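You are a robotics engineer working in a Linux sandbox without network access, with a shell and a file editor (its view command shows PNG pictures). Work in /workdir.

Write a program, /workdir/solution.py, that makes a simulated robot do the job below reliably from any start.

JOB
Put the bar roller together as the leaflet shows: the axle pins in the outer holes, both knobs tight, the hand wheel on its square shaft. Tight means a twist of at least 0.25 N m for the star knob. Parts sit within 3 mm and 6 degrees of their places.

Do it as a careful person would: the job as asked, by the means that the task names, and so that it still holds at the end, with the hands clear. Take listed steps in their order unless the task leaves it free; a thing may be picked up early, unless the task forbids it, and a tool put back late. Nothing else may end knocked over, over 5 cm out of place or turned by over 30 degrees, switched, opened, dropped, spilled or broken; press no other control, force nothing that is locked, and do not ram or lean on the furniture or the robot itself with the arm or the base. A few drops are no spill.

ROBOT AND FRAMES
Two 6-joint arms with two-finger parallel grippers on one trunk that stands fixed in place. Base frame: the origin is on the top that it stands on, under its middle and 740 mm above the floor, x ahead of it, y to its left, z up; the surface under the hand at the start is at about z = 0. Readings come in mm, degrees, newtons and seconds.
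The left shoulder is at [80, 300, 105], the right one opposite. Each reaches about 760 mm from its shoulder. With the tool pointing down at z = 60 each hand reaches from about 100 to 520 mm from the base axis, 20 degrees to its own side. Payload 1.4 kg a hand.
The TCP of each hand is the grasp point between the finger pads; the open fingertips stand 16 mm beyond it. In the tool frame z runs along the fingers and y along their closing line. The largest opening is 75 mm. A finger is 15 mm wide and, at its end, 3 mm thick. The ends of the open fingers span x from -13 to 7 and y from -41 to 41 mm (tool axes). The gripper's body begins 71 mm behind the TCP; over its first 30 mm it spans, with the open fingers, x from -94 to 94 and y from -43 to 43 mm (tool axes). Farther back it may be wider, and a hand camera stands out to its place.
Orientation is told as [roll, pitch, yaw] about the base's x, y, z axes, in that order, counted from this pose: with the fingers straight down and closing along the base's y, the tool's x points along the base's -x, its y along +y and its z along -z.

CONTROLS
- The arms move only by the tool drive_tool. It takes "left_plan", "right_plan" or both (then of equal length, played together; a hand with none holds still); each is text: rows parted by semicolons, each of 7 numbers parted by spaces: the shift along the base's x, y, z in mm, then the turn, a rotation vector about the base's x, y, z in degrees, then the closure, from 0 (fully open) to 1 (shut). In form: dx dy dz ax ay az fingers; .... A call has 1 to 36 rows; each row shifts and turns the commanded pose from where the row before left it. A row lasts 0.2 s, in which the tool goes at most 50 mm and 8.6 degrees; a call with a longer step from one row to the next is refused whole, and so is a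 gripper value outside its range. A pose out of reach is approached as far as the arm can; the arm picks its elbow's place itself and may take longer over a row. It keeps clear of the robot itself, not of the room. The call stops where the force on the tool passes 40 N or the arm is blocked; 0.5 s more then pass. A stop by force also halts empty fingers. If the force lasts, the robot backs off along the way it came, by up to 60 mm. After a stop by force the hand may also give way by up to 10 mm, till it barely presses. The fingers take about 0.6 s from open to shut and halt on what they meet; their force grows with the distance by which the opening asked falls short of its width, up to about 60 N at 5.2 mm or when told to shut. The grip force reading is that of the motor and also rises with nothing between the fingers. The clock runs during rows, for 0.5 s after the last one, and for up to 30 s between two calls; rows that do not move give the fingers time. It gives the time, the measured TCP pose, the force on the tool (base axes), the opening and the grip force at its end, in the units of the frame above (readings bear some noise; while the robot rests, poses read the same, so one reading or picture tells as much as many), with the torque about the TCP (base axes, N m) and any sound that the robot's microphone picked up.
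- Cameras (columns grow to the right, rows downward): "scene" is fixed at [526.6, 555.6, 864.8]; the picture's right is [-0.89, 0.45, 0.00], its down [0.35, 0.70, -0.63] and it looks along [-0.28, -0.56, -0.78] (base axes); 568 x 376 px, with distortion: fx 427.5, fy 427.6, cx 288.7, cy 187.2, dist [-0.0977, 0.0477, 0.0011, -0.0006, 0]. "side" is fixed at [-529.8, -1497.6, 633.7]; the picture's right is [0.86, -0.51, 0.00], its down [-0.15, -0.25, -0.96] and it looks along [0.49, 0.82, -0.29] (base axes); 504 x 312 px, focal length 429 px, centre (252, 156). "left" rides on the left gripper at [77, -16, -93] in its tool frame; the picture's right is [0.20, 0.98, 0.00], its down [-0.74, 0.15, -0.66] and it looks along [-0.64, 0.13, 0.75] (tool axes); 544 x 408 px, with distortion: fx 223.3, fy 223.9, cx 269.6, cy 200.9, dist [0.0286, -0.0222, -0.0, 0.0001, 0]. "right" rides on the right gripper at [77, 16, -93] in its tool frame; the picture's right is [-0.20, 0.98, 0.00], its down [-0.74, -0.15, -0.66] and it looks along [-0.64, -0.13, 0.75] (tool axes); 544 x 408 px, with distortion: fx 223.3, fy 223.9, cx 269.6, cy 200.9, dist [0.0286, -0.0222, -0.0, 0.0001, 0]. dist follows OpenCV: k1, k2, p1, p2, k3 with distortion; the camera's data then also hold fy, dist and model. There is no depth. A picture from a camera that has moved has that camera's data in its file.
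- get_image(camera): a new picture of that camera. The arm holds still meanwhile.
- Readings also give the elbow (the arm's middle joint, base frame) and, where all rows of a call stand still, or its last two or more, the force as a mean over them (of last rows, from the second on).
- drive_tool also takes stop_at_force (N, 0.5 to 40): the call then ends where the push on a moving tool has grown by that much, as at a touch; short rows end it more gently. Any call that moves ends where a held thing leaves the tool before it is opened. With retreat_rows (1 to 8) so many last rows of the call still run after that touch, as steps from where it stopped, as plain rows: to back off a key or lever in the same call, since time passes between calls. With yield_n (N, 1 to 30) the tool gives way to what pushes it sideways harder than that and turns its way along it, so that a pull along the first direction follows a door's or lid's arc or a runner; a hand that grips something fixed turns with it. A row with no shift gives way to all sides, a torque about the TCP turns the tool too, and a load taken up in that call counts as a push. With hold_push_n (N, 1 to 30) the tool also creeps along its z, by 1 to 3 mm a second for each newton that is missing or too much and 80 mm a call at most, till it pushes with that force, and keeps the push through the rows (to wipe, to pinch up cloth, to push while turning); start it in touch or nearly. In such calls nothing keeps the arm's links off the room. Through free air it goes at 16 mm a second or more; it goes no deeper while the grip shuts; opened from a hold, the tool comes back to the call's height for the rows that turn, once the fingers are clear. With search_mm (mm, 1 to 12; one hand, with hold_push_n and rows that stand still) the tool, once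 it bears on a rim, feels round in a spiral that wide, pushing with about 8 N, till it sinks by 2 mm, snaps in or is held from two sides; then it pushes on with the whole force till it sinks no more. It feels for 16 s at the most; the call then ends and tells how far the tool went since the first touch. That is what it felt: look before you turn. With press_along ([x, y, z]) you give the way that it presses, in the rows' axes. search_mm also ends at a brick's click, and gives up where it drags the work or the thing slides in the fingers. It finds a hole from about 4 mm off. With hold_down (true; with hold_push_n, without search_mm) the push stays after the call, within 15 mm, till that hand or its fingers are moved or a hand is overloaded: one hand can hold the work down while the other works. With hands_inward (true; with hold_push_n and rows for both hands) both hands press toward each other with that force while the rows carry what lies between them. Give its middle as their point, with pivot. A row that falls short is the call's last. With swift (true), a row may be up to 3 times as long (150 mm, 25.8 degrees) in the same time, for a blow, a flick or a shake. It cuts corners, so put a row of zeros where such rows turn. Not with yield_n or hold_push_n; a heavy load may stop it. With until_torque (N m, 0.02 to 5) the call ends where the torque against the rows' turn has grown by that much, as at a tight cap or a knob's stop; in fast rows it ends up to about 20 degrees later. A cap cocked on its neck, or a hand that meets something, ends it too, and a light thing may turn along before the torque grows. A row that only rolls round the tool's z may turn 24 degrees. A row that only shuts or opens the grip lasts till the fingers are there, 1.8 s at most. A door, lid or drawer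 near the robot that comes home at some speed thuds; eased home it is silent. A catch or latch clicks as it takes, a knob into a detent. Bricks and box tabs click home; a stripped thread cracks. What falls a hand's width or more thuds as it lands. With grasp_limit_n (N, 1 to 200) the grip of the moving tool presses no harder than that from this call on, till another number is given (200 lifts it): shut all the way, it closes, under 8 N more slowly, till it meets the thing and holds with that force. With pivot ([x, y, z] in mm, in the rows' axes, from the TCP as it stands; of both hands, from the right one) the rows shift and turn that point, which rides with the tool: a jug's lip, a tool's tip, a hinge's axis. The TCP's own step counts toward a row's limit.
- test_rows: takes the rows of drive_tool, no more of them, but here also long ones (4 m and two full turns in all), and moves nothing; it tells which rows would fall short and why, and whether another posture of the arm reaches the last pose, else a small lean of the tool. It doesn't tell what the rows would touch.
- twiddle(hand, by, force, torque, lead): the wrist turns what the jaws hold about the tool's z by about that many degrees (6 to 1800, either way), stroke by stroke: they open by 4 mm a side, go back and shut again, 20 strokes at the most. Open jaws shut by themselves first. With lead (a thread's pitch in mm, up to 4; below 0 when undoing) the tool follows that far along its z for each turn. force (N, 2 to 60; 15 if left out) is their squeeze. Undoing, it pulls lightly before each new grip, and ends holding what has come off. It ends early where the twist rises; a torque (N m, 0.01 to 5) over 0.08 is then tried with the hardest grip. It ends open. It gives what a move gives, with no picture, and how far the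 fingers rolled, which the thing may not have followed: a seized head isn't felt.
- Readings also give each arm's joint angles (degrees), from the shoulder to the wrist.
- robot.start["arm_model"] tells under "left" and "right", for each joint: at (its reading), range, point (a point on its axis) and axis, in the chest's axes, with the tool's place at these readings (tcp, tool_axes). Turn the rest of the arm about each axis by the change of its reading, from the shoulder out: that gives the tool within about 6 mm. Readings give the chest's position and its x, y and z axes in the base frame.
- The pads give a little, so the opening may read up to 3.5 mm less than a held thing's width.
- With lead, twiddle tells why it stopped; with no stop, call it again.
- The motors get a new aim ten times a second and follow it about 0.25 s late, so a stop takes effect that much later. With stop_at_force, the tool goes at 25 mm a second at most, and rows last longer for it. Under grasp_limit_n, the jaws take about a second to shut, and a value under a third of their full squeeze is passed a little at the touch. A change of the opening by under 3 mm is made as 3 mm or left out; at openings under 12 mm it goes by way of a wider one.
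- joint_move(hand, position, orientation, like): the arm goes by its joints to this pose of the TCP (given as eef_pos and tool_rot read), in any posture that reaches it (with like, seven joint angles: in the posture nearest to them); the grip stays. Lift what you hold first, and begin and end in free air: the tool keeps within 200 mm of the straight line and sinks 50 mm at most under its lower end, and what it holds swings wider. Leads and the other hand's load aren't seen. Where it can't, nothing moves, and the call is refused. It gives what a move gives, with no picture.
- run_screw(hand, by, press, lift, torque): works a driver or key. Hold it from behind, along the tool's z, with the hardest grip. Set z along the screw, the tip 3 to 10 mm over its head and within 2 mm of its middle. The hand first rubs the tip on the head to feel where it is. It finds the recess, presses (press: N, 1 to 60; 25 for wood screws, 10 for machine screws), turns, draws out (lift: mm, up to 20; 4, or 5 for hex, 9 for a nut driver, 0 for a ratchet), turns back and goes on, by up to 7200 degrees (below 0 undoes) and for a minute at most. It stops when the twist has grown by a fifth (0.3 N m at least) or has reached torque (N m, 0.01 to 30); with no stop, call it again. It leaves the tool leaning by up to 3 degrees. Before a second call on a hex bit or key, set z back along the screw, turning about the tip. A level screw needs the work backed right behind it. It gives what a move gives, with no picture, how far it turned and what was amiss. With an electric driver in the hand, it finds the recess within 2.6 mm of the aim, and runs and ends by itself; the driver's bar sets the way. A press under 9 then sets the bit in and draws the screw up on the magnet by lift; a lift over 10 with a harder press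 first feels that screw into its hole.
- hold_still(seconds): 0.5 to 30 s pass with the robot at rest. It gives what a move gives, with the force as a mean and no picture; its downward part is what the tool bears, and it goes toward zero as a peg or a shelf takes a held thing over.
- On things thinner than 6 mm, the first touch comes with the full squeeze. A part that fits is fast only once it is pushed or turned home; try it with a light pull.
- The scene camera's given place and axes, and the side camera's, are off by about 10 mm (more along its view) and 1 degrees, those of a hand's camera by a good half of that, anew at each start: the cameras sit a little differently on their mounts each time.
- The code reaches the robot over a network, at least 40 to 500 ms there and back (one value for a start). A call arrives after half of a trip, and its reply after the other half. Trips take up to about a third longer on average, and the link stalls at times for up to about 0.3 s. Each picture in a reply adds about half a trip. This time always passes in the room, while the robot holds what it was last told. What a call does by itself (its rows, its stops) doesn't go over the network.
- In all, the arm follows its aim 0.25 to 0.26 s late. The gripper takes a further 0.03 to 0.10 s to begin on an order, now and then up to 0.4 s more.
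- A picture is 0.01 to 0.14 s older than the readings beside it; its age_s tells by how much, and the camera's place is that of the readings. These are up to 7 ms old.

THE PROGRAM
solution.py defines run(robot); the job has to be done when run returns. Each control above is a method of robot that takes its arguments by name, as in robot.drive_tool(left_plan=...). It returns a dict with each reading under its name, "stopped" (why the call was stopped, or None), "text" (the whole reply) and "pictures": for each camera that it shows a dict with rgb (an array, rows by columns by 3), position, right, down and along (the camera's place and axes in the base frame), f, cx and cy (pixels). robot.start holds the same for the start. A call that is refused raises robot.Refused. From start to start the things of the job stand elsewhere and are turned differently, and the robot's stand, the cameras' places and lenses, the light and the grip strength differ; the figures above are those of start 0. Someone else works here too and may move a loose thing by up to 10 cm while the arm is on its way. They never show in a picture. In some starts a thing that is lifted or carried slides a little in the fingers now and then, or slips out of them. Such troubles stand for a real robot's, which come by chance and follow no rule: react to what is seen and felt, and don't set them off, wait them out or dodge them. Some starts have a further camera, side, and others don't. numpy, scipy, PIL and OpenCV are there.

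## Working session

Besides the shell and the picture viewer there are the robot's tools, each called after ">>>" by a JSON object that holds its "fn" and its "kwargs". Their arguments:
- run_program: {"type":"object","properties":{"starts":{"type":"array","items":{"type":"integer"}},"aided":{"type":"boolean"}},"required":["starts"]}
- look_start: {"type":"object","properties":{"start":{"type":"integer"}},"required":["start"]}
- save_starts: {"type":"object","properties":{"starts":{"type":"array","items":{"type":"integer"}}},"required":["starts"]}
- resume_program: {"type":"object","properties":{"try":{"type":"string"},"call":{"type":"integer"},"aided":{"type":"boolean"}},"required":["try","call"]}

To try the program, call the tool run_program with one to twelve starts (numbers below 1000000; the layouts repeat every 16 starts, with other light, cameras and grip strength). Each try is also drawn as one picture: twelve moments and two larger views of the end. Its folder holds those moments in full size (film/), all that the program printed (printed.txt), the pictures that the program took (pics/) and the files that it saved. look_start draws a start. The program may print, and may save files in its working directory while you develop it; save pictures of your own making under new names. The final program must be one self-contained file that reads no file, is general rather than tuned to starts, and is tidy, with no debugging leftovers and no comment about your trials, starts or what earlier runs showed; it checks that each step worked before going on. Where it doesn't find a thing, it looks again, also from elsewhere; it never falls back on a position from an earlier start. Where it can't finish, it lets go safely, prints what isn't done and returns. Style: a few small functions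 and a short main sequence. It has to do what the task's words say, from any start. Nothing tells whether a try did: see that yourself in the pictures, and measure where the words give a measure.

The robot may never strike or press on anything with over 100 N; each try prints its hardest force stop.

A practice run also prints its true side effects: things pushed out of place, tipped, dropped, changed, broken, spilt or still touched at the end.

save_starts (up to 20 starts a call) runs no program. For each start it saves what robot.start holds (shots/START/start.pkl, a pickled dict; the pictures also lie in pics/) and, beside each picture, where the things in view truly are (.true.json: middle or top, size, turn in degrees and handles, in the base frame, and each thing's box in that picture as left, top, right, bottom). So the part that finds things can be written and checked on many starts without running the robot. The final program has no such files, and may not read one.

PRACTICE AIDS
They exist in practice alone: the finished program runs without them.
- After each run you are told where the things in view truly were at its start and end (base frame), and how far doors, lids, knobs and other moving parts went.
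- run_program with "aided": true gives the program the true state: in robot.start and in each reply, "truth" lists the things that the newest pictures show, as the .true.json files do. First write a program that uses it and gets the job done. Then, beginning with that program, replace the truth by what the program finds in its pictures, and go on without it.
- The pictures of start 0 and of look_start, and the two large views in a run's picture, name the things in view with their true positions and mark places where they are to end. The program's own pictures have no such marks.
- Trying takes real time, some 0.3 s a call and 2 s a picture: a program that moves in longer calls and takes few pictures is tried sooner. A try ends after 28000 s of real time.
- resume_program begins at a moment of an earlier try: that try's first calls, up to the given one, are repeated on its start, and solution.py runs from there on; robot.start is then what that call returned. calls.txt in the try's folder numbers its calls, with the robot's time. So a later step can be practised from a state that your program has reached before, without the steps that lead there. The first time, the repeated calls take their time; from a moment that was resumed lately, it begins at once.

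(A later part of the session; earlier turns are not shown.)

```bash
cd /workdir && cat src/a_head.py src/b_shapes.py src/c_view.py
```

```text
"""Assembles the bar roller: pins, idle rollers, drive roller, cover, knobs, hand wheel.

Lengths are in mm. A pose is a 4x4 matrix; a part's frame has its origin under its foot, z up.
Each arm calibrates itself on the machine's base with its hand camera. Parts are found by
colour, measured by fitting their edges, and measured again in the hand before they are set in.
"""
from collections import defaultdict, namedtuple
from contextlib import suppress
from functools import cache, cached_property
from itertools import product
from operator import itemgetter

import cv2
import numpy as np
from scipy.linalg import block_diag
from scipy.ndimage import gaussian_filter1d
from scipy.spatial import ConvexHull, KDTree
from scipy.spatial.transform import Rotation

inv, norm, rad = np.linalg.inv, np.linalg.norm, np.radians
first = itemgetter(0)
X, Y, Z = np.eye(3)
dice = np.random.default_rng(0)


class Trouble(Exception):
    """A step did not work."""


# ---------------------------------------------------------------- poses

def turn(axis, angle):
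    """Pose(s) turned by angle (radians, may be an array) about axis 0, 1 or 2."""
    c, s = np.cos(angle), np.sin(angle)
    out = np.zeros(np.shape(angle) + (4, 4))
    i, j = (axis + 1) % 3, (axis + 2) % 3
    out[..., axis, axis] = out[..., 3, 3] = 1
    out[..., i, i], out[..., i, j], out[..., j, i], out[..., j, j] = c, -s, s, c
    return out


def shift(x=0.0, y=0.0, z=0.0):
    out = np.eye(4)
    out[:3, 3] = x, y, z
    return out


def pose_of(step):
    """Pose from a shift and a rotation vector."""
    out = shift(*step[:3])
    out[:3, :3] = cv2.Rodrigues(np.array(step[3:], float))[0]
    return out


def step_of(pose):
    return np.r_[pose[:3, 3], Rotation.from_matrix(pose[:3, :3]).as_rotvec()]


def steps_along(poses):
    """Shifts and rotation vectors (degrees), in the base's axes, from each pose to the next."""
    turns = Rotation.from_matrix(poses[1:, :3, :3] @ poses[:-1, :3, :3].transpose(0, 2, 1))
    return np.c_[np.diff(poses[:, :3, 3], axis=0), turns.as_rotvec(degrees=True)]


def carry(pose, points):
    """Points under a pose; under several poses, one set of points for each."""
    moved = np.asarray(points, float) @ np.swapaxes(pose[..., :3, :3], -1, -2)
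    return moved + (pose[:3, 3] if pose.ndim == 2 else pose[..., None, :3, 3])


def unit(v):
    return v / (norm(v, axis=-1, keepdims=True) + 1e-12)


def wrap(angle, period=2 * np.pi):
    return (angle + period / 2) % period - period / 2


def yaw_of(pose):
    return np.arctan2(pose[1, 0], pose[0, 0])


def lean_of(pose):
    """Degrees between a pose's z and the vertical."""
    return np.degrees(np.arccos(np.clip(pose[2, 2], -1, 1)))


def spread(*sigmas):
    """Covariance from three deviations in mm and three in degrees."""
    return np.diag(np.r_[sigmas[:3], rad(sigmas[3:])] ** 2)


def slopes(function, at, h=1e-4):
    """Value and Jacobian of a vector function."""
    value = function(at)
    return value, np.array([(function(at + d) - value) / h for d in h * np.eye(len(at))]).T


DOWN = turn(1, np.pi)


class Chain:
    """Closed-form kinematics of one arm, from the robot's own arm model."""

    def __init__(self, start, hand):
        model, used = start["arm_model"][hand], [0, 1, 3, 4, 5, 6]
        q = rad(model["at"])[used]
        point = np.array(model["point"])[used] + [0, 0, start["chest position"][2]]
        axis = np.array(model["axis"])[used]
        tcp = np.array(model["tcp"]) + [0, 0, start["chest position"][2]]
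        self.low, self.high = rad(model["range"])[used].T
        self.sign = np.sign(axis[0, 2])
        self.foot = np.array([*point[0, :2], point[1, 2]])
        self.shoulder = norm(point[1, :2] - point[0, :2])
        self.upper, self.fore = norm(point[2] - point[1]), norm(point[3] - point[2])
        self.bend = np.arccos((point[3] - point[2])[2] / self.fore) - q[1] - q[2]
        self.low[2] = rad(8) - self.bend
        wrist = point[4] + axis[4] * (axis[4] @ (point[5] - point[4]))
        self.neck = norm(wrist - point[3])
        self.tip = DOWN @ shift(*(np.array(model["tool_axes"]) @ (tcp - wrist)))

    def links(self, q):
        """Frames of the upper arm, forearm, wrist and tool for joint angles (..., 6)."""
        q = np.moveaxis(np.asarray(q), -1, 0)
        upper = shift(*self.foot) @ turn(2, self.sign * q[0]) @ shift(self.shoulder) @ turn(1, q[1])
        fore = upper @ shift(z=self.upper) @ turn(1, q[2] + self.bend)
        wrist = fore @ shift(z=self.fore) @ turn(1, q[3] - self.bend - np.pi) @ shift(z=-self.neck)
        tool = wrist @ turn(0, self.sign * (np.pi / 2 - q[4])) @ turn(2, -self.sign * q[5])
        return upper, fore, wrist, tool @ self.tip

    def tool(self, q):
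        return self.links(q)[3]

    def joints(self, tool):
        """Joint angles for tool pose(s); NaN where out of reach."""
        wrist = tool @ inv(self.tip)
        d = wrist[..., :3, 3] - self.foot
        azimuth = np.arctan2(d[..., 1], d[..., 0])
        m = turn(2, -azimuth) @ wrist
        pitch = np.arctan2(m[..., 0, 2], m[..., 2, 2])
        side = -np.arcsin(np.clip(m[..., 1, 2], -1, 1))
        roll = np.arctan2(m[..., 1, 0], m[..., 1, 1])
        r = np.hypot(d[..., 0], d[..., 1]) - self.shoulder + self.neck * np.sin(pitch)
        z = d[..., 2] + self.neck * np.cos(pitch)
        cosine = (r * r + z * z - self.upper ** 2 - self.fore ** 2) / (2 * self.upper * self.fore)
        elbow = np.arccos(np.where(np.abs(cosine) < 1, cosine, np.nan))
        lift = np.arctan2(r, z) - np.arctan2(self.fore * np.sin(elbow), self.upper + self.fore * cosine)
        return np.stack([self.sign * azimuth, lift, elbow - self.bend,
                         wrap(np.pi + pitch - lift - elbow + self.bend),
                         np.pi / 2 - self.sign * side, -self.sign * roll], -1)

    def margin(self, q):
        """Degrees to the nearest joint limit; negative where out of reach."""
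        return np.degrees(np.nan_to_num(np.minimum(q - self.low, self.high - q), nan=-1).min(-1))



# ---------------------------------------------------------------- shapes

RED, YELLOW, BLUE, GREY, WOOD, DARK, WHITE = range(7)
ANY, HOLE = 0, 1


def circle(r, z, n=16, at=(0, 0)):
    a = (np.arange(n) + 0.5) * 2 * np.pi / n
    return np.c_[at[0] + r * np.cos(a), at[1] + r * np.sin(a), np.full(n, z)]


class Shape:
    """Convex solids, for occlusion and clearance, and edge samples, for fitting.

    An edge sample holds a point, its tangent, a radius and a kind. With a radius it stands for
    the outline of a round bar, on the side given by the radius' sign.
    """

    def __init__(self):
        self.solids, self.holes, self.edges = [], [], np.zeros((0, 8))

    def solid(self, corners, colour):
        corners = np.array(corners, float)
        planes = np.unique(ConvexHull(corners).equations.round(5), axis=0)
        self.solids.append((corners, planes, colour))
        return self

    def line(self, corners, radius=0, step=3.0):
        corners = np.array(corners, float)
        for a, b in zip(corners, corners[1:]):
            n = max(1, int(norm(b - a) / step + 0.37))
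            points = a + (np.arange(n)[:, None] + 0.5) / n * (b - a)
            for r in {radius, -radius}:
                self.edges = np.r_[self.edges, np.c_[points, np.tile([*unit(b - a), r, ANY], (n, 1))]]
        return self

    def ring(self, r, z, at=(0, 0), radius=0, kind=ANY):
        points = circle(r, z, max(20, int(2.1 * r + 0.37)), at)
        tangents = unit(np.cross(Z, points - [*at, z]))
        for side in {radius, -radius}:
            self.edges = np.r_[self.edges, np.c_[points, tangents, np.tile([side, kind], (len(points), 1))]]
        return self

    def hole(self, r, z, at=(0, 0)):
        self.holes.append((r, z, at))
        return self.ring(r, z, at, kind=HOLE)

    def bar(self, r, z0, z1, colour, at=(0, 0), rims=(0, 1)):
        for k in rims:
            self.ring(r, (z0, z1)[k], at)
        self.line([[*at, z0], [*at, z1]], radius=r, step=2.0)
        return self.solid(np.r_[circle(r, z0, at=at), circle(r, z1, at=at)], colour)

    def box(self, x0, x1, y0, y1, z0, z1, colour, rims=(0, 1), step=4.0):
        outline = [(x0, y0), (x1, y0), (x1, y1), (x0, y1), (x0, y0)]
        for k in rims:
            self.line([(*p, (z0, z1)[k]) for p in outline], step=step)
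        for p in outline[:4] if 0 in rims else ():
            self.line([(*p, z0), (*p, z1)], step=step)
        return self.solid([(*p, z) for p in outline[:4] for z in (z0, z1)], colour)

    @cached_property
    def skin(self):
        """Points all over the surface, at most about 8 mm apart."""
        points = [corners for corners, _, _ in self.solids]
        for corners, _, _ in self.solids:
            for a, b, c in corners[ConvexHull(corners).simplices]:
                n = int(max(norm(b - a), norm(c - a), norm(c - b)) / 7) + 1
                i, j = np.triu_indices(n + 1)
                points.append(a + np.outer(i, b - c) / n + np.outer(j, c - a) / n)
        points = np.concatenate(points)
        return points[np.unique(np.rint(points / 6), axis=0, return_index=True)[1]]

    def holds(self, points, grow, colour=None):
        """Which points (own frame) lie in a solid (of that colour), grown by so much."""
        return np.any([(points @ p[:, :3].T + p[:, 3]).max(-1) < grow
                       for _, p, c in self.solids if colour in (None, c)], 0)

    def hides(self, points, eye, grow):
        """Which points (own frame) lie behind a solid, grown by so much, as seen from eye."""
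        hidden = np.zeros(len(points), bool)
        for _, planes, _ in self.solids:
            height = points @ planes[:, :3].T + planes[:, 3] - grow
            climb = (eye - points) @ planes[:, :3].T
            t = -height / np.where(np.abs(climb) < 1e-9, 1e-9, climb)
            enter, leave = np.where(climb < 0, t, 0).max(1), np.where(climb < 0, 1, t).min(1)
            hidden |= np.maximum(enter, 0) < np.minimum(leave, 1)
        return hidden

    def outline(self, eye):
        """Points, tangents and kinds of the edge samples that are in sight from eye."""
        points, tangents, r, kind = self.edges[:, :3], self.edges[:, 3:6], self.edges[:, 6:7], self.edges[:, 7]
        across = np.cross(tangents, eye - points)
        ratio = np.clip(np.abs(r) / (norm(across, axis=1, keepdims=True) + 1e-9), 0, 1)
        points = points + r * np.sqrt(1 - ratio ** 2) * unit(across) \
            + np.abs(r) * ratio * unit(np.cross(across, tangents))
        seen = ~self.hides(points, eye, -0.25)
        return points[seen], tangents[seen], kind[seen]


PIN_HOLES, DRIVE_HOLE, STUDS = [(0, 66), (0, -66)], (52, 0), [(56, 76), (56, -76)]


def square(half, z):
    return circle(half * 2 ** 0.5, z, 4)[[0, 1, 2, 3, 0]]


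def base_shape():
    shape = Shape().box(-26.1, 78.1, -96.1, 96.1, 11, 28, BLUE, rims=(1,)).box(-30, 82, -125, 125, 1.2, 11, BLUE)
    for at in (*PIN_HOLES, (0, 40), (0, -40), DRIVE_HOLE):
        shape.hole(6.3, 28, at)
    for at in STUDS:
        shape.bar(8.9, 28, 60, GREY, at).bar(3.9, 60, 74, GREY, at, rims=()).ring(2.9, 75.6, at)
    return shape


def pin_shape():
    shape = Shape().bar(5.95, 2.5, 65.5, GREY, rims=(0,)).ring(4.2, 68).ring(4.2, 0)
    return shape.solid(np.r_[circle(4.2, 0), circle(5.9, 2.5), circle(5.9, 65.5), circle(4.2, 68)], GREY)


def spool(shape, z, colour):
    return shape.bar(21.9, z, z + 6, colour).bar(19.4, z + 8, z + 22, colour).bar(21.9, z + 24, z + 30, colour) \
        .solid(np.r_[circle(19.4, z + 6), circle(19.4, z + 24)], colour)


def drive_shape():
    shape = spool(Shape().bar(5.9, 1.5, 15, GREY, rims=(0,)), 15, YELLOW).bar(7.45, 45, 81, GREY)
    shape.box(-4.8, 4.8, -4.8, 4.8, 81, 98, GREY, rims=(0,), step=1.5).line(square(3.5, 101), step=1.2)
    return shape.solid(np.r_[square(4.8, 98), square(3.5, 101)], GREY)


def cover_shape():
    shape = Shape().box(-18, 72, -94, 94, 0, 8, GREY, rims=(1,)).box(8.4, 21.4, -20.5, 20.5, 8, 29.5, DARK, step=2.5)
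    for at in (*PIN_HOLES, (0, 40), (0, -40)):
        shape.hole(6.75, 8, at)
    return shape.hole(8.25, 8, DRIVE_HOLE).hole(4.7, 8, STUDS[0]).hole(4.7, 8, STUDS[1])


def knob_shape():
    a = rad(np.arange(-24, 337, 6))
    star = (16.95 + 2.2 * np.cos(5 * a))[:, None] * np.c_[np.cos(a), np.sin(a), 0 * a]
    shape = Shape().bar(9.5, 0, 10.4, YELLOW, rims=(0,)).line(star + 22 * Z).line(star + 10.4 * Z)
    for k in range(0, 60, 12):
        shape.solid([p + z * Z for p in (*star[k:k + 9], 0 * Z) for z in (10.4, 22)], RED)
    return shape.solid(np.r_[circle(14.7, 10.4), circle(14.7, 22)], RED)


def wheel_shape():
    shape = Shape().ring(58, 18, radius=6.45).bar(14, 0, 22, YELLOW).line(square(5.4, 22), step=1.5)
    section = circle(1, 0, 8)[:, [0, 2, 1]]
    for k in range(4):
        ends = carry(turn(2, k * np.pi / 2), [(0, 14, 13.2), (0, 52, 17.5)])
        shape.line(ends, radius=4, step=2)
        shape.solid((ends[:, None] + carry(turn(2, k * np.pi / 2), 4 * section)).reshape(-1, 3), YELLOW)
    for k in range(20):
        ends = [carry(turn(2, (k + j) * np.pi / 10), 6.3 * section + [58, 0, 18]) for j in (0, 1)]
        shape.solid(np.concatenate(ends), YELLOW)
    return shape


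def leaflet_shape():
    sheet = [(0, -210, 2), (0, 210, 2), (149, 210, 261), (149, -210, 261)]
    shape = Shape().line(sheet + sheet[:1], step=8)
    for colour, profile in ((WHITE, [(0, 0), (0, 2), (50, 89), (50, 0)]),
                            (GREY, [(50, 0), (50, 89), (149, 261), (193, 0)])):
        shape.solid([(x, y, z) for x, z in profile for y in (-210, 210)], colour)
    return shape


@cache
def gripper_shape(opening):
    """The gripper in the tool frame."""
    profile = [(14.7, -5.5, 2.45, 2), (7, -12.3, 4.05, 2), (-1, -19, 5.5, 2), (-10, -25, 6.8, 3),
               (-25, -35.4, 12.6, 8), (-42, -52, 19.8, 18), (-58, -100, 29, 38), (-72, -100, 29, 38)]
    shape = Shape().box(-96, 8, -45, 45, -92, -66, DARK, rims=())
    for side in (1, -1):
        inner = side * opening / 2
        levels = [[(5.75, inner + side * thick, z), (far, inner, z), (5.75, inner, z), (far, inner + side * flare, z)]
                  for z, far, thick, flare in profile]
        shape.line([level[0] for level in levels[:6]], step=1.5).line([level[1] for level in levels[:5]], step=1.5)
        shape.line([levels[0][k] for k in (1, 2, 0)], step=0.7)
        for low, high in zip(levels, levels[1:]):
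            shape.solid(low + high, DARK)
    return shape


STAND = Shape().bar(52, 0, 110, GREY).bar(30, 0, 700, GREY, (-10, 0))
STAND.box(24, 96, 200, 400, 0, 60, GREY).box(24, 96, -400, -200, 0, 60, GREY)
POSTS = Shape().bar(10, 28, 76, GREY, STUDS[0]).bar(10, 28, 76, GREY, STUDS[1])
CAMERA = Shape().bar(16, -122, -88, DARK, (80, 18)).box(0, 68, -8, 24, -128, -100, DARK)
SHAPES = {"base": base_shape(), "leaflet": leaflet_shape(), "pin": pin_shape(), "cover": cover_shape(),
          "block": Shape().box(-90, 90, -30, 30, 0, 22, WOOD, rims=(1,)).hole(7, 22, (45, 0)),
          "idle roller": spool(Shape(), 0, GREY).hole(6.4, 30), "drive roller": drive_shape(),
          "knob": knob_shape(), "wheel": wheel_shape()}


# ---------------------------------------------------------------- pictures

class View:
    """One picture with its lens. Poses given to its methods are in the camera's frame.

    A blocker is a shape that may hide things, its pose, and the margin to leave round it.
    """

    def __init__(self, picture):
        self.arm = self.q = self.gripper = None
        self.rgb = np.asarray(picture["rgb"])
        self.size = np.array(self.rgb.shape[1::-1])
        self.focal = np.array([picture["f"], picture.get("fy", picture["f"])])
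        self.middle = np.array([picture["cx"], picture["cy"]])
        self.dist = np.array(picture.get("dist", np.zeros(5)), float)
        self.told = shift(*picture["position"])
        axes = np.array([picture["right"], picture["down"], picture["along"]]).T
        self.told[:3, :3] = Rotation.from_matrix(axes).as_matrix()

    @cached_property
    def light(self):
        return cv2.GaussianBlur((self.rgb.astype(np.float32) / 255) ** 2.2, (0, 0), 0.6)

    @cached_property
    def grain(self):
        """Strength and doubled angle of the edge at each pixel, as a 2-vector."""
        tone = np.log(cv2.GaussianBlur(self.light, (0, 0), 0.8) + 0.01)
        tone = 2.5 * tone - 1.5 * tone.mean(2, keepdims=True)
        gy, gx = np.gradient(tone, axis=(0, 1))
        doubled = np.dstack([(gx * gx - gy * gy).mean(2), (2 * gx * gy).mean(2)])
        return doubled / ((gx * gx + gy * gy).mean(2, keepdims=True) + 0.06 ** 2)

    def tone(self):
        """Log brightness, and the log ratios of red and of blue to green."""
        r, g, b = np.moveaxis(np.log(cv2.GaussianBlur(self.rgb.astype(np.float32), (0, 0), 1) + 4), 2, 0)
        return np.dstack([(r + g + b) / 3, r - g, b - g])

    @cached_property
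    def colours(self):
        """How much (0 to 255) each pixel is of each colour, judged against the table's tone in this camera."""
        bright, red, blue = np.moveaxis(self.tone() - self.arm.table_tone, 2, 0)
        over = lambda value, low, high: np.clip((value - low) / (high - low), 0, 1)
        grey = over(blue - red, 0.1, 0.2) * over(blue - red, 0.75, 0.55)
        dark = over(cv2.morphologyEx(bright, cv2.MORPH_BLACKHAT, np.ones((25, 25))), 0.3, 0.7)
        wood = over(red - blue, 0.05, 0.15) * over(red - blue, 0.55, 0.4)
        white = over(bright + 3 * (blue - red), 0.15, 0.45)
        return np.uint8(255 * np.array([over(red + 0.4 * blue, 0.2, 0.4), over(-blue - red, 0.15, 0.35),
                                        over(blue - red, 0.5, 0.75), grey, wood, dark, white]))

    def shadow(self, blockers):
        """1 where the picture is free of the blockers, else 0."""
        free = np.ones(self.rgb.shape[:2], np.uint8)
        for shape, pose, _ in blockers:
            for corners, _, _ in shape.solids:
                spots = carry(pose, corners)
                if (spots[:, 2] > 5).sum() > 2:
                    cv2.fillConvexPoly(free, cv2.convexHull(self.pixels(spots[spots[:, 2] > 5]).astype(np.int32)), 0)
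        return cv2.erode(free, np.ones((5, 5))).astype(np.float32)

    def pixels(self, points):
        k1, k2, p1, p2, k3 = self.dist
        x, y = np.moveaxis(points[..., :2] / np.maximum(points[..., 2:], 1), -1, 0)
        r2 = np.minimum(x * x + y * y, 3)
        gain = 1 + r2 * (k1 + r2 * (k2 + r2 * k3))
        return np.stack([x * gain + 2 * p1 * x * y + p2 * r2, y * gain + 2 * p2 * x * y + p1 * r2], -1) \
            * self.focal + self.middle

    def inside(self, pixels, border=4):
        return ((pixels > border) & (pixels < self.size - 1 - border)).all(-1)

    def samples(self, shape, pose, blockers):
        """The shape's edge samples in sight: points, pixels, normals, and for holes which side is out."""
        points, tangents, kind = shape.outline(inv(pose)[:3, 3])
        spots = carry(pose, points)
        seen = self.inside(self.pixels(spots)) & (spots[:, 2] > 20)
        for other, place, grow in blockers:
            seen[seen] = ~other.hides(carry(inv(place), spots[seen]), inv(place)[:3, 3], grow)
        points, tangents, pixels = points[seen], tangents[seen], self.pixels(spots[seen])
        along = unit(self.pixels(carry(pose, points + 0.1 * tangents)) - pixels)
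        normals = np.c_[along[:, 1], -along[:, 0]]
        outward = self.pixels(carry(pose, points + 0.1 * np.cross(tangents, Z))) - pixels
        return points, pixels, normals, np.sign((outward * normals).sum(1)) * (kind[seen] == HOLE)

    def steps(self, pixels, normals, outward, reach):
        """Offsets and strengths of the steps in colour met along each normal."""
        s = np.arange(-reach - 3, reach + 3.1, 0.5)
        profile = 0
        for k in (-1, 0, 1):
            grid = (pixels + k * normals[:, ::-1] * [1, -1])[:, None] + s[:, None] * normals[:, None]
            profile = profile + lookup(self.light, grid, cv2.BORDER_REPLICATE) / 3
        slope = gaussian_filter1d(profile, 1.2, axis=1, order=1, mode="nearest")
        chroma = slope - slope.sum(2, keepdims=True) * profile / (profile.sum(2, keepdims=True) + 1e-4)
        step = np.where(outward[:, None], slope.mean(2) * outward[:, None],
                        np.hypot(slope.mean(2), 1.5 * norm(chroma, axis=2)))
        before, top, after = step[:, :-2], step[:, 1:-1], step[:, 2:]
        peak = (top > before) & (top >= after) & (np.abs(s[1:-1]) <= reach)
        offsets = s[1:-1] + 0.25 * (before - after) / np.minimum(before - 2 * top + after, -1e-9)
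        contrast = top / (profile.mean(2)[:, 1:-1] + 0.004) ** 0.6 / np.clip(4 * np.median(profile), 0.16, 1) ** 0.4
        return offsets, np.where(peak, np.clip((contrast - 0.008) / 0.03, 0, 1) + np.clip(contrast, 0, 0.3), 0)

    def rough(self, points, normals, pose, doubt):
        """Of the poses that the doubt allows, the one that lays most samples along edges."""
        points, (nx, ny) = points[::len(points) // 100 + 1], normals[::len(points) // 100 + 1].T
        doubled = np.c_[nx * nx - ny * ny, 2 * nx * ny]
        moves = slopes(lambda d: self.pixels(carry(pose @ pose_of(d), points)).ravel(), np.zeros(6))[1]
        metric, prior = moves.T @ moves / len(points), inv(doubt)
        scatter = np.sqrt(np.trace(metric @ doubt))
        tries, scope = np.zeros((1, 6)), 2 * doubt
        for blur in (6, 4, 3, 2, 1.3):
            if blur > scatter:
                continue
            count = 1000 if len(tries) > 1 else int(np.clip(100 * scatter ** 2 / blur, 500, 8000))
            tries = np.r_[tries, tries[dice.integers(len(tries), size=count)]
                          + dice.normal(size=(count, 6)) @ np.linalg.cholesky(scope).T]
            turned = points @ Rotation.from_rotvec(tries[:, 3:]).as_matrix().transpose(0, 2, 1)
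            grain = lookup(cv2.GaussianBlur(self.grain, (0, 0), blur) * np.hypot(1, blur / 1.5),
                           self.pixels(carry(pose, turned + tries[:, None, :3])))
            score = (grain * doubled).sum(2).mean(1) - 0.006 * ((tries @ prior) * tries).sum(1)
            tries, scope = tries[np.argsort(-score)[:25]], inv(prior + metric / (0.7 * blur) ** 2)
        return pose @ pose_of(tries[0])

    def refine(self, shape, pose, expected, prior, blockers):
        """Draws a shape's edge samples onto the nearest steps in colour, starting from a pose."""
        for reach, widths in ((5, (2.5, 1.8, 1.3, 1)), (3, (1.2, 0.8, 0.6, 0.6))):
            points, pixels, normals, outward = self.samples(shape, pose, blockers)
            if len(points) < 12:
                return None
            offsets, strength = self.steps(pixels, normals, outward, reach)
            across = lambda p: ((self.pixels(carry(p, points)) - pixels) * normals).sum(1)
            jacobian = slopes(lambda d: across(pose @ pose_of(d)), np.zeros(6))[1]
            for width in np.repeat(widths, 2):
                miss = offsets - across(pose)[:, None]
                pull = strength * np.exp(-0.5 * (miss / width) ** 2)
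                weight, miss = np.minimum(pull.max(1), 1), miss[np.arange(len(points)), pull.argmax(1)]
                information = jacobian.T @ (weight[:, None] * jacobian)
                gradient = jacobian.T @ (weight * miss) - prior @ step_of(inv(expected) @ pose)
                pose = pose @ pose_of(np.linalg.solve(information + prior, gradient))
        away = step_of(inv(expected) @ pose)
        surprise = np.sqrt(away @ prior @ away)
        return Fit(pose, information, prior @ away, surprise, weight.mean(), (weight - 0.4).sum() - surprise ** 2 / 4)

    def fit(self, shape, expected, doubt, blockers=()):
        """Fits a shape's edges, given its expected pose and the covariance of that (own frame).

        Returns a Fit, or None if too little of the shape is in sight.
        """
        points, _, normals, _ = self.samples(shape, expected, blockers)
        starts = (expected, self.rough(points, normals, expected, doubt)) if len(points) > 11 else ()
        fits = [self.refine(shape, pose, expected, inv(doubt), blockers) for pose in starts]
        return max(filter(None, fits), key=lambda fit: fit.evidence, default=None)


# A fitted pose, the picture's information on it and pull away from the expected pose, how many deviations
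# lie between the two, the share of edge samples that agree, and how much the picture speaks for the pose.
Fit = namedtuple("Fit", "pose information pull surprise support evidence")


def lookup(image, pixels, border=cv2.BORDER_CONSTANT):
    return cv2.remap(image, np.clip(pixels, -99, 9999).astype(np.float32), None, cv2.INTER_LINEAR, borderMode=border)
```

```bash
cd /workdir && cat src/d_belief.py src/e_arm.py src/f_find.py
```

```text
# ---------------------------------------------------------------- what is known

FIT_ERROR = spread(0.12, 0.12, 0.12, 0.06, 0.06, 0.06)


class Belief:
    """The arms' errors and the things' poses as one Gaussian, in blocks of six numbers."""

    def __init__(self):
        self.mean, self.cov = np.zeros(0), np.zeros((0, 0))

    def block(self, doubt):
        self.mean, self.cov = np.r_[self.mean, np.zeros(6)], block_diag(self.cov, doubt)
        return slice(len(self.mean) - 6, len(self.mean))

    def fade(self, block, keep, doubt):
        """Keeps only a share of what is known of a block."""
        self.mean[block] *= keep
        self.cov[block] *= keep
        self.cov[:, block] *= keep
        self.cov[block, block] += (1 - keep ** 2) * doubt

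    def doubt(self, pose):
        """Covariance of a pose that is a function of the state, in its own frame."""
        back = inv(pose(self.mean))
        jacobian = slopes(lambda x: step_of(back @ pose(x)), self.mean)[1]
        return jacobian @ self.cov @ jacobian.T + FIT_ERROR

    def learn(self, pose, fit):
        """Takes in a fit of a pose that is a function of the state (iterated Kalman update)."""
        back, state = inv(fit.pose), self.mean
        for _ in range(2):
            miss, jacobian = slopes(lambda x: step_of(back @ pose(x)), state)
            doubt = jacobian @ self.cov @ jacobian.T + FIT_ERROR
            gain = self.cov @ jacobian.T @ inv(np.eye(6) + fit.information @ doubt)
            state = self.mean + gain @ (fit.pull - fit.information @ (miss + jacobian @ (self.mean - state)))
        cov = self.cov - gain @ fit.information @ jacobian @ self.cov
        self.mean, self.cov = state, (cov + cov.T) / 2


class Thing:
    """A thing whose pose is known relative to the table, to another thing or to a hand."""

    def __init__(self, belief, kind):
        self.belief, self.kind, self.shape = belief, kind, SHAPES.get(kind)
        self.block, self.known, self.home = belief.block(np.zeros((6, 6))), False, False
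        self.parent = self.pivot = self.offset = self.doubt = None

    def put(self, pose, doubt, parent=None, pivot=None):
        """Sets the pose anew; the doubt is in the parent's axes, about the pivot or the thing's origin."""
        self.pivot = shift(*(pose[:3, 3] if pivot is None else pivot))
        self.parent, self.offset, self.doubt, self.known = parent, inv(self.pivot) @ pose, doubt, True
        self.belief.fade(self.block, 0, doubt)

    def lose(self):
        """Leaves only the last pose, as a hint."""
        self.put(self.pose(), np.zeros((6, 6)))
        self.known = self.home = False

    def pose(self, state=None):
        state = self.belief.mean if state is None else state
        own = self.pivot @ pose_of(state[self.block]) @ self.offset
        return self.parent.pose(state) @ own if self.parent else own


# ---------------------------------------------------------------- arms

ZEROS = np.eye(6) * rad(1.5) ** 2
PLAY = np.diag(rad([0.12, 0.12, 0.12, 0.15, 0.15, 0.12]) ** 2)
DRAG = rad([0.15, 0.7, 0.5, 0.45, 0.4, 0.25])


class Arm:
    """One arm: its readings, its calibration and its moves."""

    def __init__(self, robot, belief, hand):
        self.robot, self.belief, self.hand = robot, belief, hand
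        self.chain = Chain(robot.start, hand)
        self.error = belief.block(ZEROS)
        self.play = belief.block(PLAY)
        self.foot_error = belief.block(spread(0.1, 0.1, 0.5, 0.25, 0.7, 0.01))
        self.mount_error = belief.block(spread(5, 5, 5, 0.4, 0.4, 0.4))
        self.reply, self.table_tone = robot.start, None
        self.q = self.aim = self.goal = self.played = self.chain.joints(self.told())
        self.sag, self.drag = np.zeros(6), DRAG
        self.closure, self.hover = 0.0, 0.0
        self.task = self.load = self.hold = self.width = None
        self.mishaps, self.answers = [], {}
        self.mount = inv(self.told()) @ View(robot.start["pictures"][hand]).told

    def told(self):
        """The tool's pose as the robot last read it."""
        pose = shift(*self.reply[self.hand + "_eef_pos"])
        pose[:3, :3] = Rotation.from_euler("xyz", self.reply[self.hand + "_tool_rot"], degrees=True).as_matrix()
        return pose @ DOWN

    def pose(self, state=None, q=None):
        """The tool's true pose, now or at the joint readings q."""
        state = self.belief.mean if state is None else state
        return self.footing(state) @ self.chain.tool((self.q if q is None else q) + state[self.error] + state[self.play])

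    def footing(self, state):
        """How the whole arm is tilted about its foot."""
        return shift(*self.chain.foot) @ pose_of(state[self.foot_error]) @ shift(*-self.chain.foot)

    def lens(self, state=None):
        """The camera's true pose in the tool frame."""
        state = self.belief.mean if state is None else state
        return self.mount @ pose_of(state[self.mount_error])

    def note(self, q):
        """Turns to another posture; the farther it is from the last, the less the old play counts."""
        self.belief.fade(self.play, np.exp(-norm(q - self.played) / rad(25)), PLAY)
        self.played = q

    @property
    def opening(self):
        return self.reply[self.hand + "_opening"]

    def joints(self, tool):
        """The joint readings at which the tool truly has this pose (or these poses)."""
        state = self.belief.mean
        return self.chain.joints(inv(self.footing(state)) @ tool) - state[self.error] - state[self.play]

    def order(self, control, **arguments):
        """Moves the arm by one of the robot's controls, and takes in the readings."""
        try:
            self.reply = getattr(self.robot, control)(**arguments)
        except self.robot.Refused as refusal:
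            raise Trouble(f"the robot refused a move: {refusal}") from None
        self.q = self.chain.joints(self.told())
        self.note(self.q)

    def rows(self, path, speed):
        """Rows that carry the command through these joint angles, at so many mm a row."""
        poses = [self.chain.tool(self.aim)]
        for a, b in zip([self.aim, *path], path):
            fine = steps_along(self.chain.tool(np.linspace(a, b, 11)))
            count = 10 * max(norm(fine[:, :3], axis=1).max() / speed, norm(fine[:, 3:], axis=1).max() / 7.5)
            poses += list(self.chain.tool(np.linspace(a, b, int(count) + 2)[1:]))
        return steps_along(np.array(poses))

    def plan(self, rows):
        return {self.hand + "_plan": ";".join(" ".join(f"{v:.4f}" for v in (*row, self.closure)) for row in rows)}

    def permits(self, tools):
        """Whether the robot, which keeps clear of itself, lets the tool go through these poses with some room."""
        q = self.joints(tools) + rad([0, 0, 1.2, 0, 0, 0])
        rows = steps_along(self.chain.tool(np.r_[np.linspace(self.aim, q[0] - rad([0, 10, 0, 0, 0, 0]), 8), q]))
        plan = self.plan(rows)
        if str(plan) not in self.answers:
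            self.answers[str(plan)] = self.robot.test_rows(**plan)["text"]
        return "would fall short" not in self.answers[str(plan)]

    def drive(self, path, speed=35, rest=0, **options):
        """Sends the command through these joint angles. Tells whether a rising torque ended the move."""
        rows, stopped = np.r_[self.rows(path, speed), np.zeros((rest, 6))], None
        for start in range(0, len(rows), 36):
            self.order("drive_tool", **self.plan(rows[start:start + 36]), **options)
            stopped = self.reply["stopped"] or "out of reach" in self.reply["text"] and "it can go no farther"
            if stopped:
                break
        self.aim = self.q if stopped or norm(path[-1] - self.q) > rad(9) else path[-1]
        if self.load and self.opening < self.width - 5:
            part, self.load, self.sag = self.load, None, np.zeros(6)
            part.lose()
            raise Trouble(f"the {part.kind} slipped out of the fingers")
        if stopped and "torque" not in stopped:
            self.sag, self.hover = np.zeros(6), max(self.hover, self.pose()[2, 3] + 25)
            raise Trouble(f"the {self.hand} arm was stopped: {stopped}")
        return bool(stopped)

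    def rebase(self):
        """In free air: makes sure that the robot's command is where this program takes it to be."""
        pose = self.chain.tool(self.aim)
        angles = Rotation.from_matrix((pose @ DOWN)[:3, :3]).as_euler("xyz", degrees=True)
        self.order("joint_move", hand=self.hand, position=pose[:3, 3].tolist(), orientation=angles.tolist())

    def grip(self, opening):
        before, self.closure = self.closure, float(np.clip(1 - opening / 75, 0, 1))
        if self.closure != before:
            self.drive([self.aim])

    def glide(self, goal, speed=12, learn=True, **options):
        """Moves the tool along a straight line, leading each joint by its sag and its friction."""
        before, here = self.q, self.pose()
        step = step_of(inv(here) @ goal)
        parts = np.linspace(0, 1, int(norm(step[:3]) / 15 + norm(step[3:]) / rad(12)) + 2)
        path = self.joints(np.array([here @ pose_of(part * step) for part in parts]))
        if not np.isfinite(path).all():
            raise Trouble("a pose is out of reach")
        moving, way = np.abs(path[-1] - before) > rad(0.02), np.sign(np.diff(path, axis=0))
        aims = np.where(moving, path[1:] + self.sag + way * self.drag, (self.aim + before + self.sag) / 2)
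        stopped = self.drive(list(np.clip(aims, self.chain.low + 0.005, self.chain.high - 0.005)), speed, **options)
        if learn and not stopped:
            miss = np.clip(path[-1] - self.q, -0.02, 0.02) * moving
            self.sag = np.clip(self.sag + 0.35 * miss, -rad(2), rad(2))
            self.drag = np.clip(self.drag + 0.12 * miss * way[-1], 0.4 * DRAG, 2 * DRAG)
        return stopped

    def back_off(self):
        """Lifts the tool straight to the height from which it came down."""
        rise = self.hover - self.pose()[2, 3]
        while rise > 5 and self.chain.margin(self.joints(shift(z=rise) @ self.pose())) < 0:
            rise -= 5
        if rise > 5:
            self.glide(shift(z=rise) @ self.pose(), learn=bool(self.load))

    def settle(self, goal, point=(0, 0, 0), within=0.5):
        """Glides until a point of the tool is where the goal puts it; its height counts less."""
        for attempt in range(14):
            miss = carry(self.pose(), point) - carry(goal, point)
            off = max(norm(miss[:2]), abs(miss[2]) / 4, 50 * norm(step_of(inv(goal) @ self.pose())[3:]))
            if off < within + attempt ** 2 / 70:
                return
            self.glide(goal)
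        raise Trouble(f"the {self.hand} hand does not get to its place")

    def view(self, picture):
        view = View(picture)
        view.arm, view.q = self, self.chain.joints(view.told @ inv(self.mount))
        view.gripper = gripper_shape(round(self.opening))
        self.note(view.q)
        return view

    def look(self):
        self.belief.fade(self.error, 0.9999, ZEROS)
        return self.view(self.robot.get_image(camera=self.hand)["pictures"][self.hand])

    def learn_camera(self, views):
        """Learns the camera's place from the fingers in these pictures, and the table's colour."""
        fingers, tones = lambda x: inv(self.lens(x)), []
        for view in views:
            fit = view.fit(view.gripper, fingers(self.belief.mean), self.belief.doubt(fingers))
            if fit and fit.support > 0.55 and fit.surprise < 5:
                self.belief.learn(fingers, fit)
            pixels = view.pixels(carry(inv(view.told), GRID[48:170:4, 90:420:4]))
            column, row = pixels[view.inside(pixels) & (pixels[..., 1] < 140)].astype(int).T
            tones.append(view.tone()[row, column])
        self.table_tone = np.median(np.concatenate(tones), 0)


# ---------------------------------------------------------------- finding things

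CELL = 2.5
GRID = np.stack(np.meshgrid(np.arange(-40, 720, CELL), np.arange(-660, 560, CELL), 0, indexing="ij"),
                -1)[:, :, 0].astype(np.float32)
ON_TABLE, ASKEW = spread(5, 5, 0.1, 0.1, 0.1, 5), spread(5, 5, 6, 8, 8, 5)
LEVELS, SURE = (0, 10, 25, 45, 68), 1.7
IN_BLOCK = np.array([shift(x, 0, 5) for x in (-20, -65)])
UPRIGHT, ON_SIDE = [np.eye(4)], turn(1, np.pi / 2)
TIPPED = [turn(2, rad(yaw)) @ shift(-11, 0, 6.7) @ turn(1, rad(45)) @ turn(2, rad(spin))
          for yaw in range(0, 360, 20) for spin in range(0, 72, 18)]
ABSENT, UNCLEAR, SEEN = -1, 0, 1
Guess = namedtuple("Guess", "merit pose doubt parent")

# For each kind, the ways it may rest: poses that look alike by colour, the yaws to try,
# and the slices (height, colour) by which it is recognised.
RESTS = {
    "base": [(UPRIGHT, range(0, 360, 5), [(24, BLUE)])],
    "leaflet": [(UPRIGHT, range(-45, 46, 3), [(4, WHITE)])],
    "block": [(UPRIGHT, range(0, 360, 5), [(18, WOOD)])],
    "cover": [(UPRIGHT, range(0, 360, 4), [(7, GREY)])],
    "wheel": [(UPRIGHT, range(0, 90, 5), [(18, YELLOW)])],
    "knob": [(UPRIGHT, range(0, 72, 12), [(18, RED)]), (TIPPED, [0], [(18, RED)])],
    "idle roller": [(UPRIGHT, [0], [(27, GREY)]), ([shift(-15, 0, 22) @ ON_SIDE], range(0, 180, 12), [(22, GREY)])],
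    "drive roller": [(UPRIGHT, [0], [(27, YELLOW), (70, GREY)]),
                     ([shift(-30, 0, 22) @ ON_SIDE], range(0, 360, 8), [(22, YELLOW), (22, GREY)])],
    "pin": [(UPRIGHT, [0], [(15, GREY), (35, GREY), (55, GREY)]),
            (turn(2, rad([0, 180])) @ shift(-34, 0, 6) @ ON_SIDE, range(0, 180, 6), [(6, GREY)])],
}


def tint(sights, places, colour):
    """How much of a colour (0 to 1) the pictures see at each of a grid of places; near, steep views count most."""
    total = weight = 0
    for view, back, free in sights:
        spots = np.float32(places) @ back[:3, :3].T + back[:3, 3]
        pixels, reach = view.pixels(spots), np.sqrt((spots * spots).sum(2))
        steep = np.clip(-spots @ back[:3, 2] / reach - 0.3, 0, 1)
        seen = lookup(free, pixels) * steep * (300 / reach) ** 2 * (spots[..., 2] > 0.5 * reach)
        total, weight = total + seen * lookup(view.colours[colour], pixels) / 255, weight + seen
    return total / (weight + 0.02)


def stencil(shape, rest, z, colour):
    """Weights that sum a map to 1 where it shows the shape's slice, and to 0 where it is even."""
    size = int((np.abs(carry(rest, shape.skin)[:, :2]).max() * 1.15 + 15) / CELL)
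    span = np.arange(-size, size + 1) * CELL
    points = carry(inv(rest), np.stack(np.meshgrid(span, span, z, indexing="ij"), -1)[:, :, 0])
    inner = shape.holds(points, 0.5, colour)
    outer = shape.holds(points, 12, colour) & ~shape.holds(points, 3)
    if colour == DARK:
        outer = inner = np.zeros_like(inner)
        for r, _, at in shape.holes:
            gap = norm(points[..., :2] - at, axis=2) - r
            inner, outer = inner | (gap < -1), outer | (np.abs(gap - 6) < 3)
    return np.float32(inner / inner.sum() - outer / outer.sum())


def candidates(shape, rests, yaws, slices, chart, count=5):
    """The best few poses of a shape that rests in one way, by the charts of its colours, each with its score."""
    if shape.holes and rests is UPRIGHT:
        slices = slices + [(shape.holes[0][1], DARK)]
    pairs, found, kept = [(chart(z, colour), stencil(shape, rests[0], z, colour)) for z, colour in slices], [], []
    size = len(pairs[0][1])
    for yaw in yaws:
        spin = cv2.getRotationMatrix2D((size // 2, size // 2), yaw, 1)
        score = np.mean([cv2.filter2D(tints, -1, cv2.warpAffine(weights, spin, (size, size)),
                                      borderType=cv2.BORDER_REPLICATE) for tints, weights in pairs], 0)
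        for _ in range(count):
            _, best, _, (j, i) = cv2.minMaxLoc(score)
            found.append((best, shift(*GRID[i, j]) @ turn(2, rad(yaw))))
            cv2.circle(score, (j, i), 12, 0, -1)
    for score, place in sorted(found, key=first, reverse=True):
        if score > 0.15 and all(norm(step_of(inv(other) @ place) * [1, 1, 1, 20, 20, 20]) > 30 for _, other in kept):
            kept.append((score, place))
    return [(score, place @ rest) for score, place in kept[:count] for rest in rests]


def alike(pose, other):
    """Whether two poses put a part's axis in about the same place."""
    return norm(carry(pose - other, [0 * Z, 30 * Z]), axis=1).max() < 12


class Bench:
    """The two arms and the things before them."""

    def __init__(self, robot):
        self.belief = Belief()
        self.arms = [Arm(robot, self.belief, hand) for hand in ("left", "right")]
        self.things = [Thing(self.belief, kind) for kind in (
            "base", "leaflet", "wheel", "cover", "block", "drive roller", "knob", "knob",
            "idle roller", "idle roller", "pin", "pin")]
        self.base, self.surveys, self.leeway, self.failed = self.things[0], 0, 0, defaultdict(list)

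    def all(self, kind):
        return [thing for thing in self.things if thing.kind == kind]

    def sight(self, view, thing, state=None):
        """A thing's pose in the frame of a picture's camera; with no thing, the table's."""
        back = inv(view.arm.pose(state, view.q) @ view.arm.lens(state))
        return back @ thing.pose(state) if thing else back

    def blockers(self, view, *but):
        return [(view.gripper, inv(view.arm.lens()), 2)] + [
            (thing.shape, self.sight(view, thing), 0.5) for thing in self.things if thing.known and thing not in but]

    def sights(self, views, *but):
        """Each picture with the table's pose in it, and the part of it in which nothing else is known to be."""
        fixed = [(STAND, None), (POSTS, self.base)][:1 + self.base.known]
        return [(view, np.float32(self.sight(view, None)),
                 view.shadow([(shape, self.sight(view, frame), 0) for shape, frame in fixed] + self.blockers(view, *but)))
                for view in views]

    def fit(self, view, thing):
        view.arm.note(view.q)
        doubt = self.belief.doubt(lambda x: self.sight(view, thing, x))
        return view.fit(thing.shape, self.sight(view, thing), doubt, self.blockers(view, thing))

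    def measure(self, view, thing):
        """Refines a thing's pose from a picture; tells whether the picture shows it there."""
        fit = self.fit(view, thing)
        if fit is None:
            return UNCLEAR
        support = fit.support - 0.03 * max(fit.surprise - 3, 0)
        if support < 0.42:
            return ABSENT if support < 0.3 or fit.surprise > 3 else UNCLEAR
        self.belief.learn(lambda x: self.sight(view, thing, x), fit)
        return SEEN

    def best_views(self, thing, views):
        """The pictures that show much of a thing, the best first."""
        worth = []
        for view in views:
            pose = self.sight(view, thing)
            share = len(view.samples(thing.shape, pose, self.blockers(view, thing))[0]) / len(thing.shape.edges)
            worth.append(share / norm(pose[:3, 3]) if share > 0.15 else 0)
        return [views[k] for k in np.argsort(worth)[::-1] if worth[k]]

    def search(self, thing, views, level, way, doubt):
        """Guesses at a thing that rests at a level in one way, judged by colours and edges."""
        beneath = [t for t in self.things if level and t.known and t.kind in ("base", "block", "cover")]
        borne = not level or sum(t.shape.holds(carry(inv(t.pose()), GRID + (level + 10) * Z), 20) for t in beneath) > 0
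        sights = self.sights(views, thing, *beneath)
        chart = lambda z, colour: tint(sights, GRID + (level + z) * Z, colour) * borne
        for score, pose in candidates(thing.shape, *way, chart):
            thing.put(shift(z=level) @ pose, doubt)
            fits = [self.fit(view, thing) for view in self.best_views(thing, views)[:3]]
            support = np.mean([fit.support if fit else 0 for fit in fits] or [0])
            yield Guess(score + 1.5 * support - 0.15 * bool(level), thing.pose(), doubt, None)

    def search_block(self, views):
        """Guesses at a pin: steel above those holes of the block that are not known to hold the other one."""
        block, = self.all("block")
        for pose in block.pose() @ IN_BLOCK if block.known else ():
            axis = carry(pose, np.outer(range(30, 66, 7), Z))
            taken = any(pin.known and alike(pin.pose(), pose) for pin in self.all("pin"))
            if not taken and tint(self.sights(views, block), axis[None], GREY).mean() > 0.2:
                yield Guess(SURE, pose, spread(0.7, 0.7, 0.3, 1, 1, 1), block)

    def find(self, thing, views, doubt=ON_TABLE):
        """Searches the pictures for a thing on the table or, failing that, on another; tells whether it was found."""
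        worth = lambda guess: guess.merit - 0.25 * sum(alike(guess.pose, pose) for pose in self.failed[thing.kind])
        guesses = list(self.search_block(views)) if thing.kind == "pin" else []
        for level, way in product(LEVELS if thing.kind in JOBS else [0], RESTS[thing.kind]):
            if max(map(worth, guesses), default=0) < SURE:
                guesses += self.search(thing, views, level, way, ASKEW if level else doubt)
        best = max((guess for guess in guesses if guess.merit > 1.25), key=worth, default=None)
        if best:
            thing.put(inv(best.parent.pose()) @ best.pose if best.parent else best.pose, best.doubt, best.parent)
        thing.known = bool(best) and (bool(best.parent) or SEEN in [
            self.measure(view, thing) for view in self.best_views(thing, views)[:12]])
        return thing.known

    def disbelieve(self, part):
        """Gives up a part's pose, which will count for less in later searches."""
        self.failed[part.kind].append(part.pose())
        part.lose()
```

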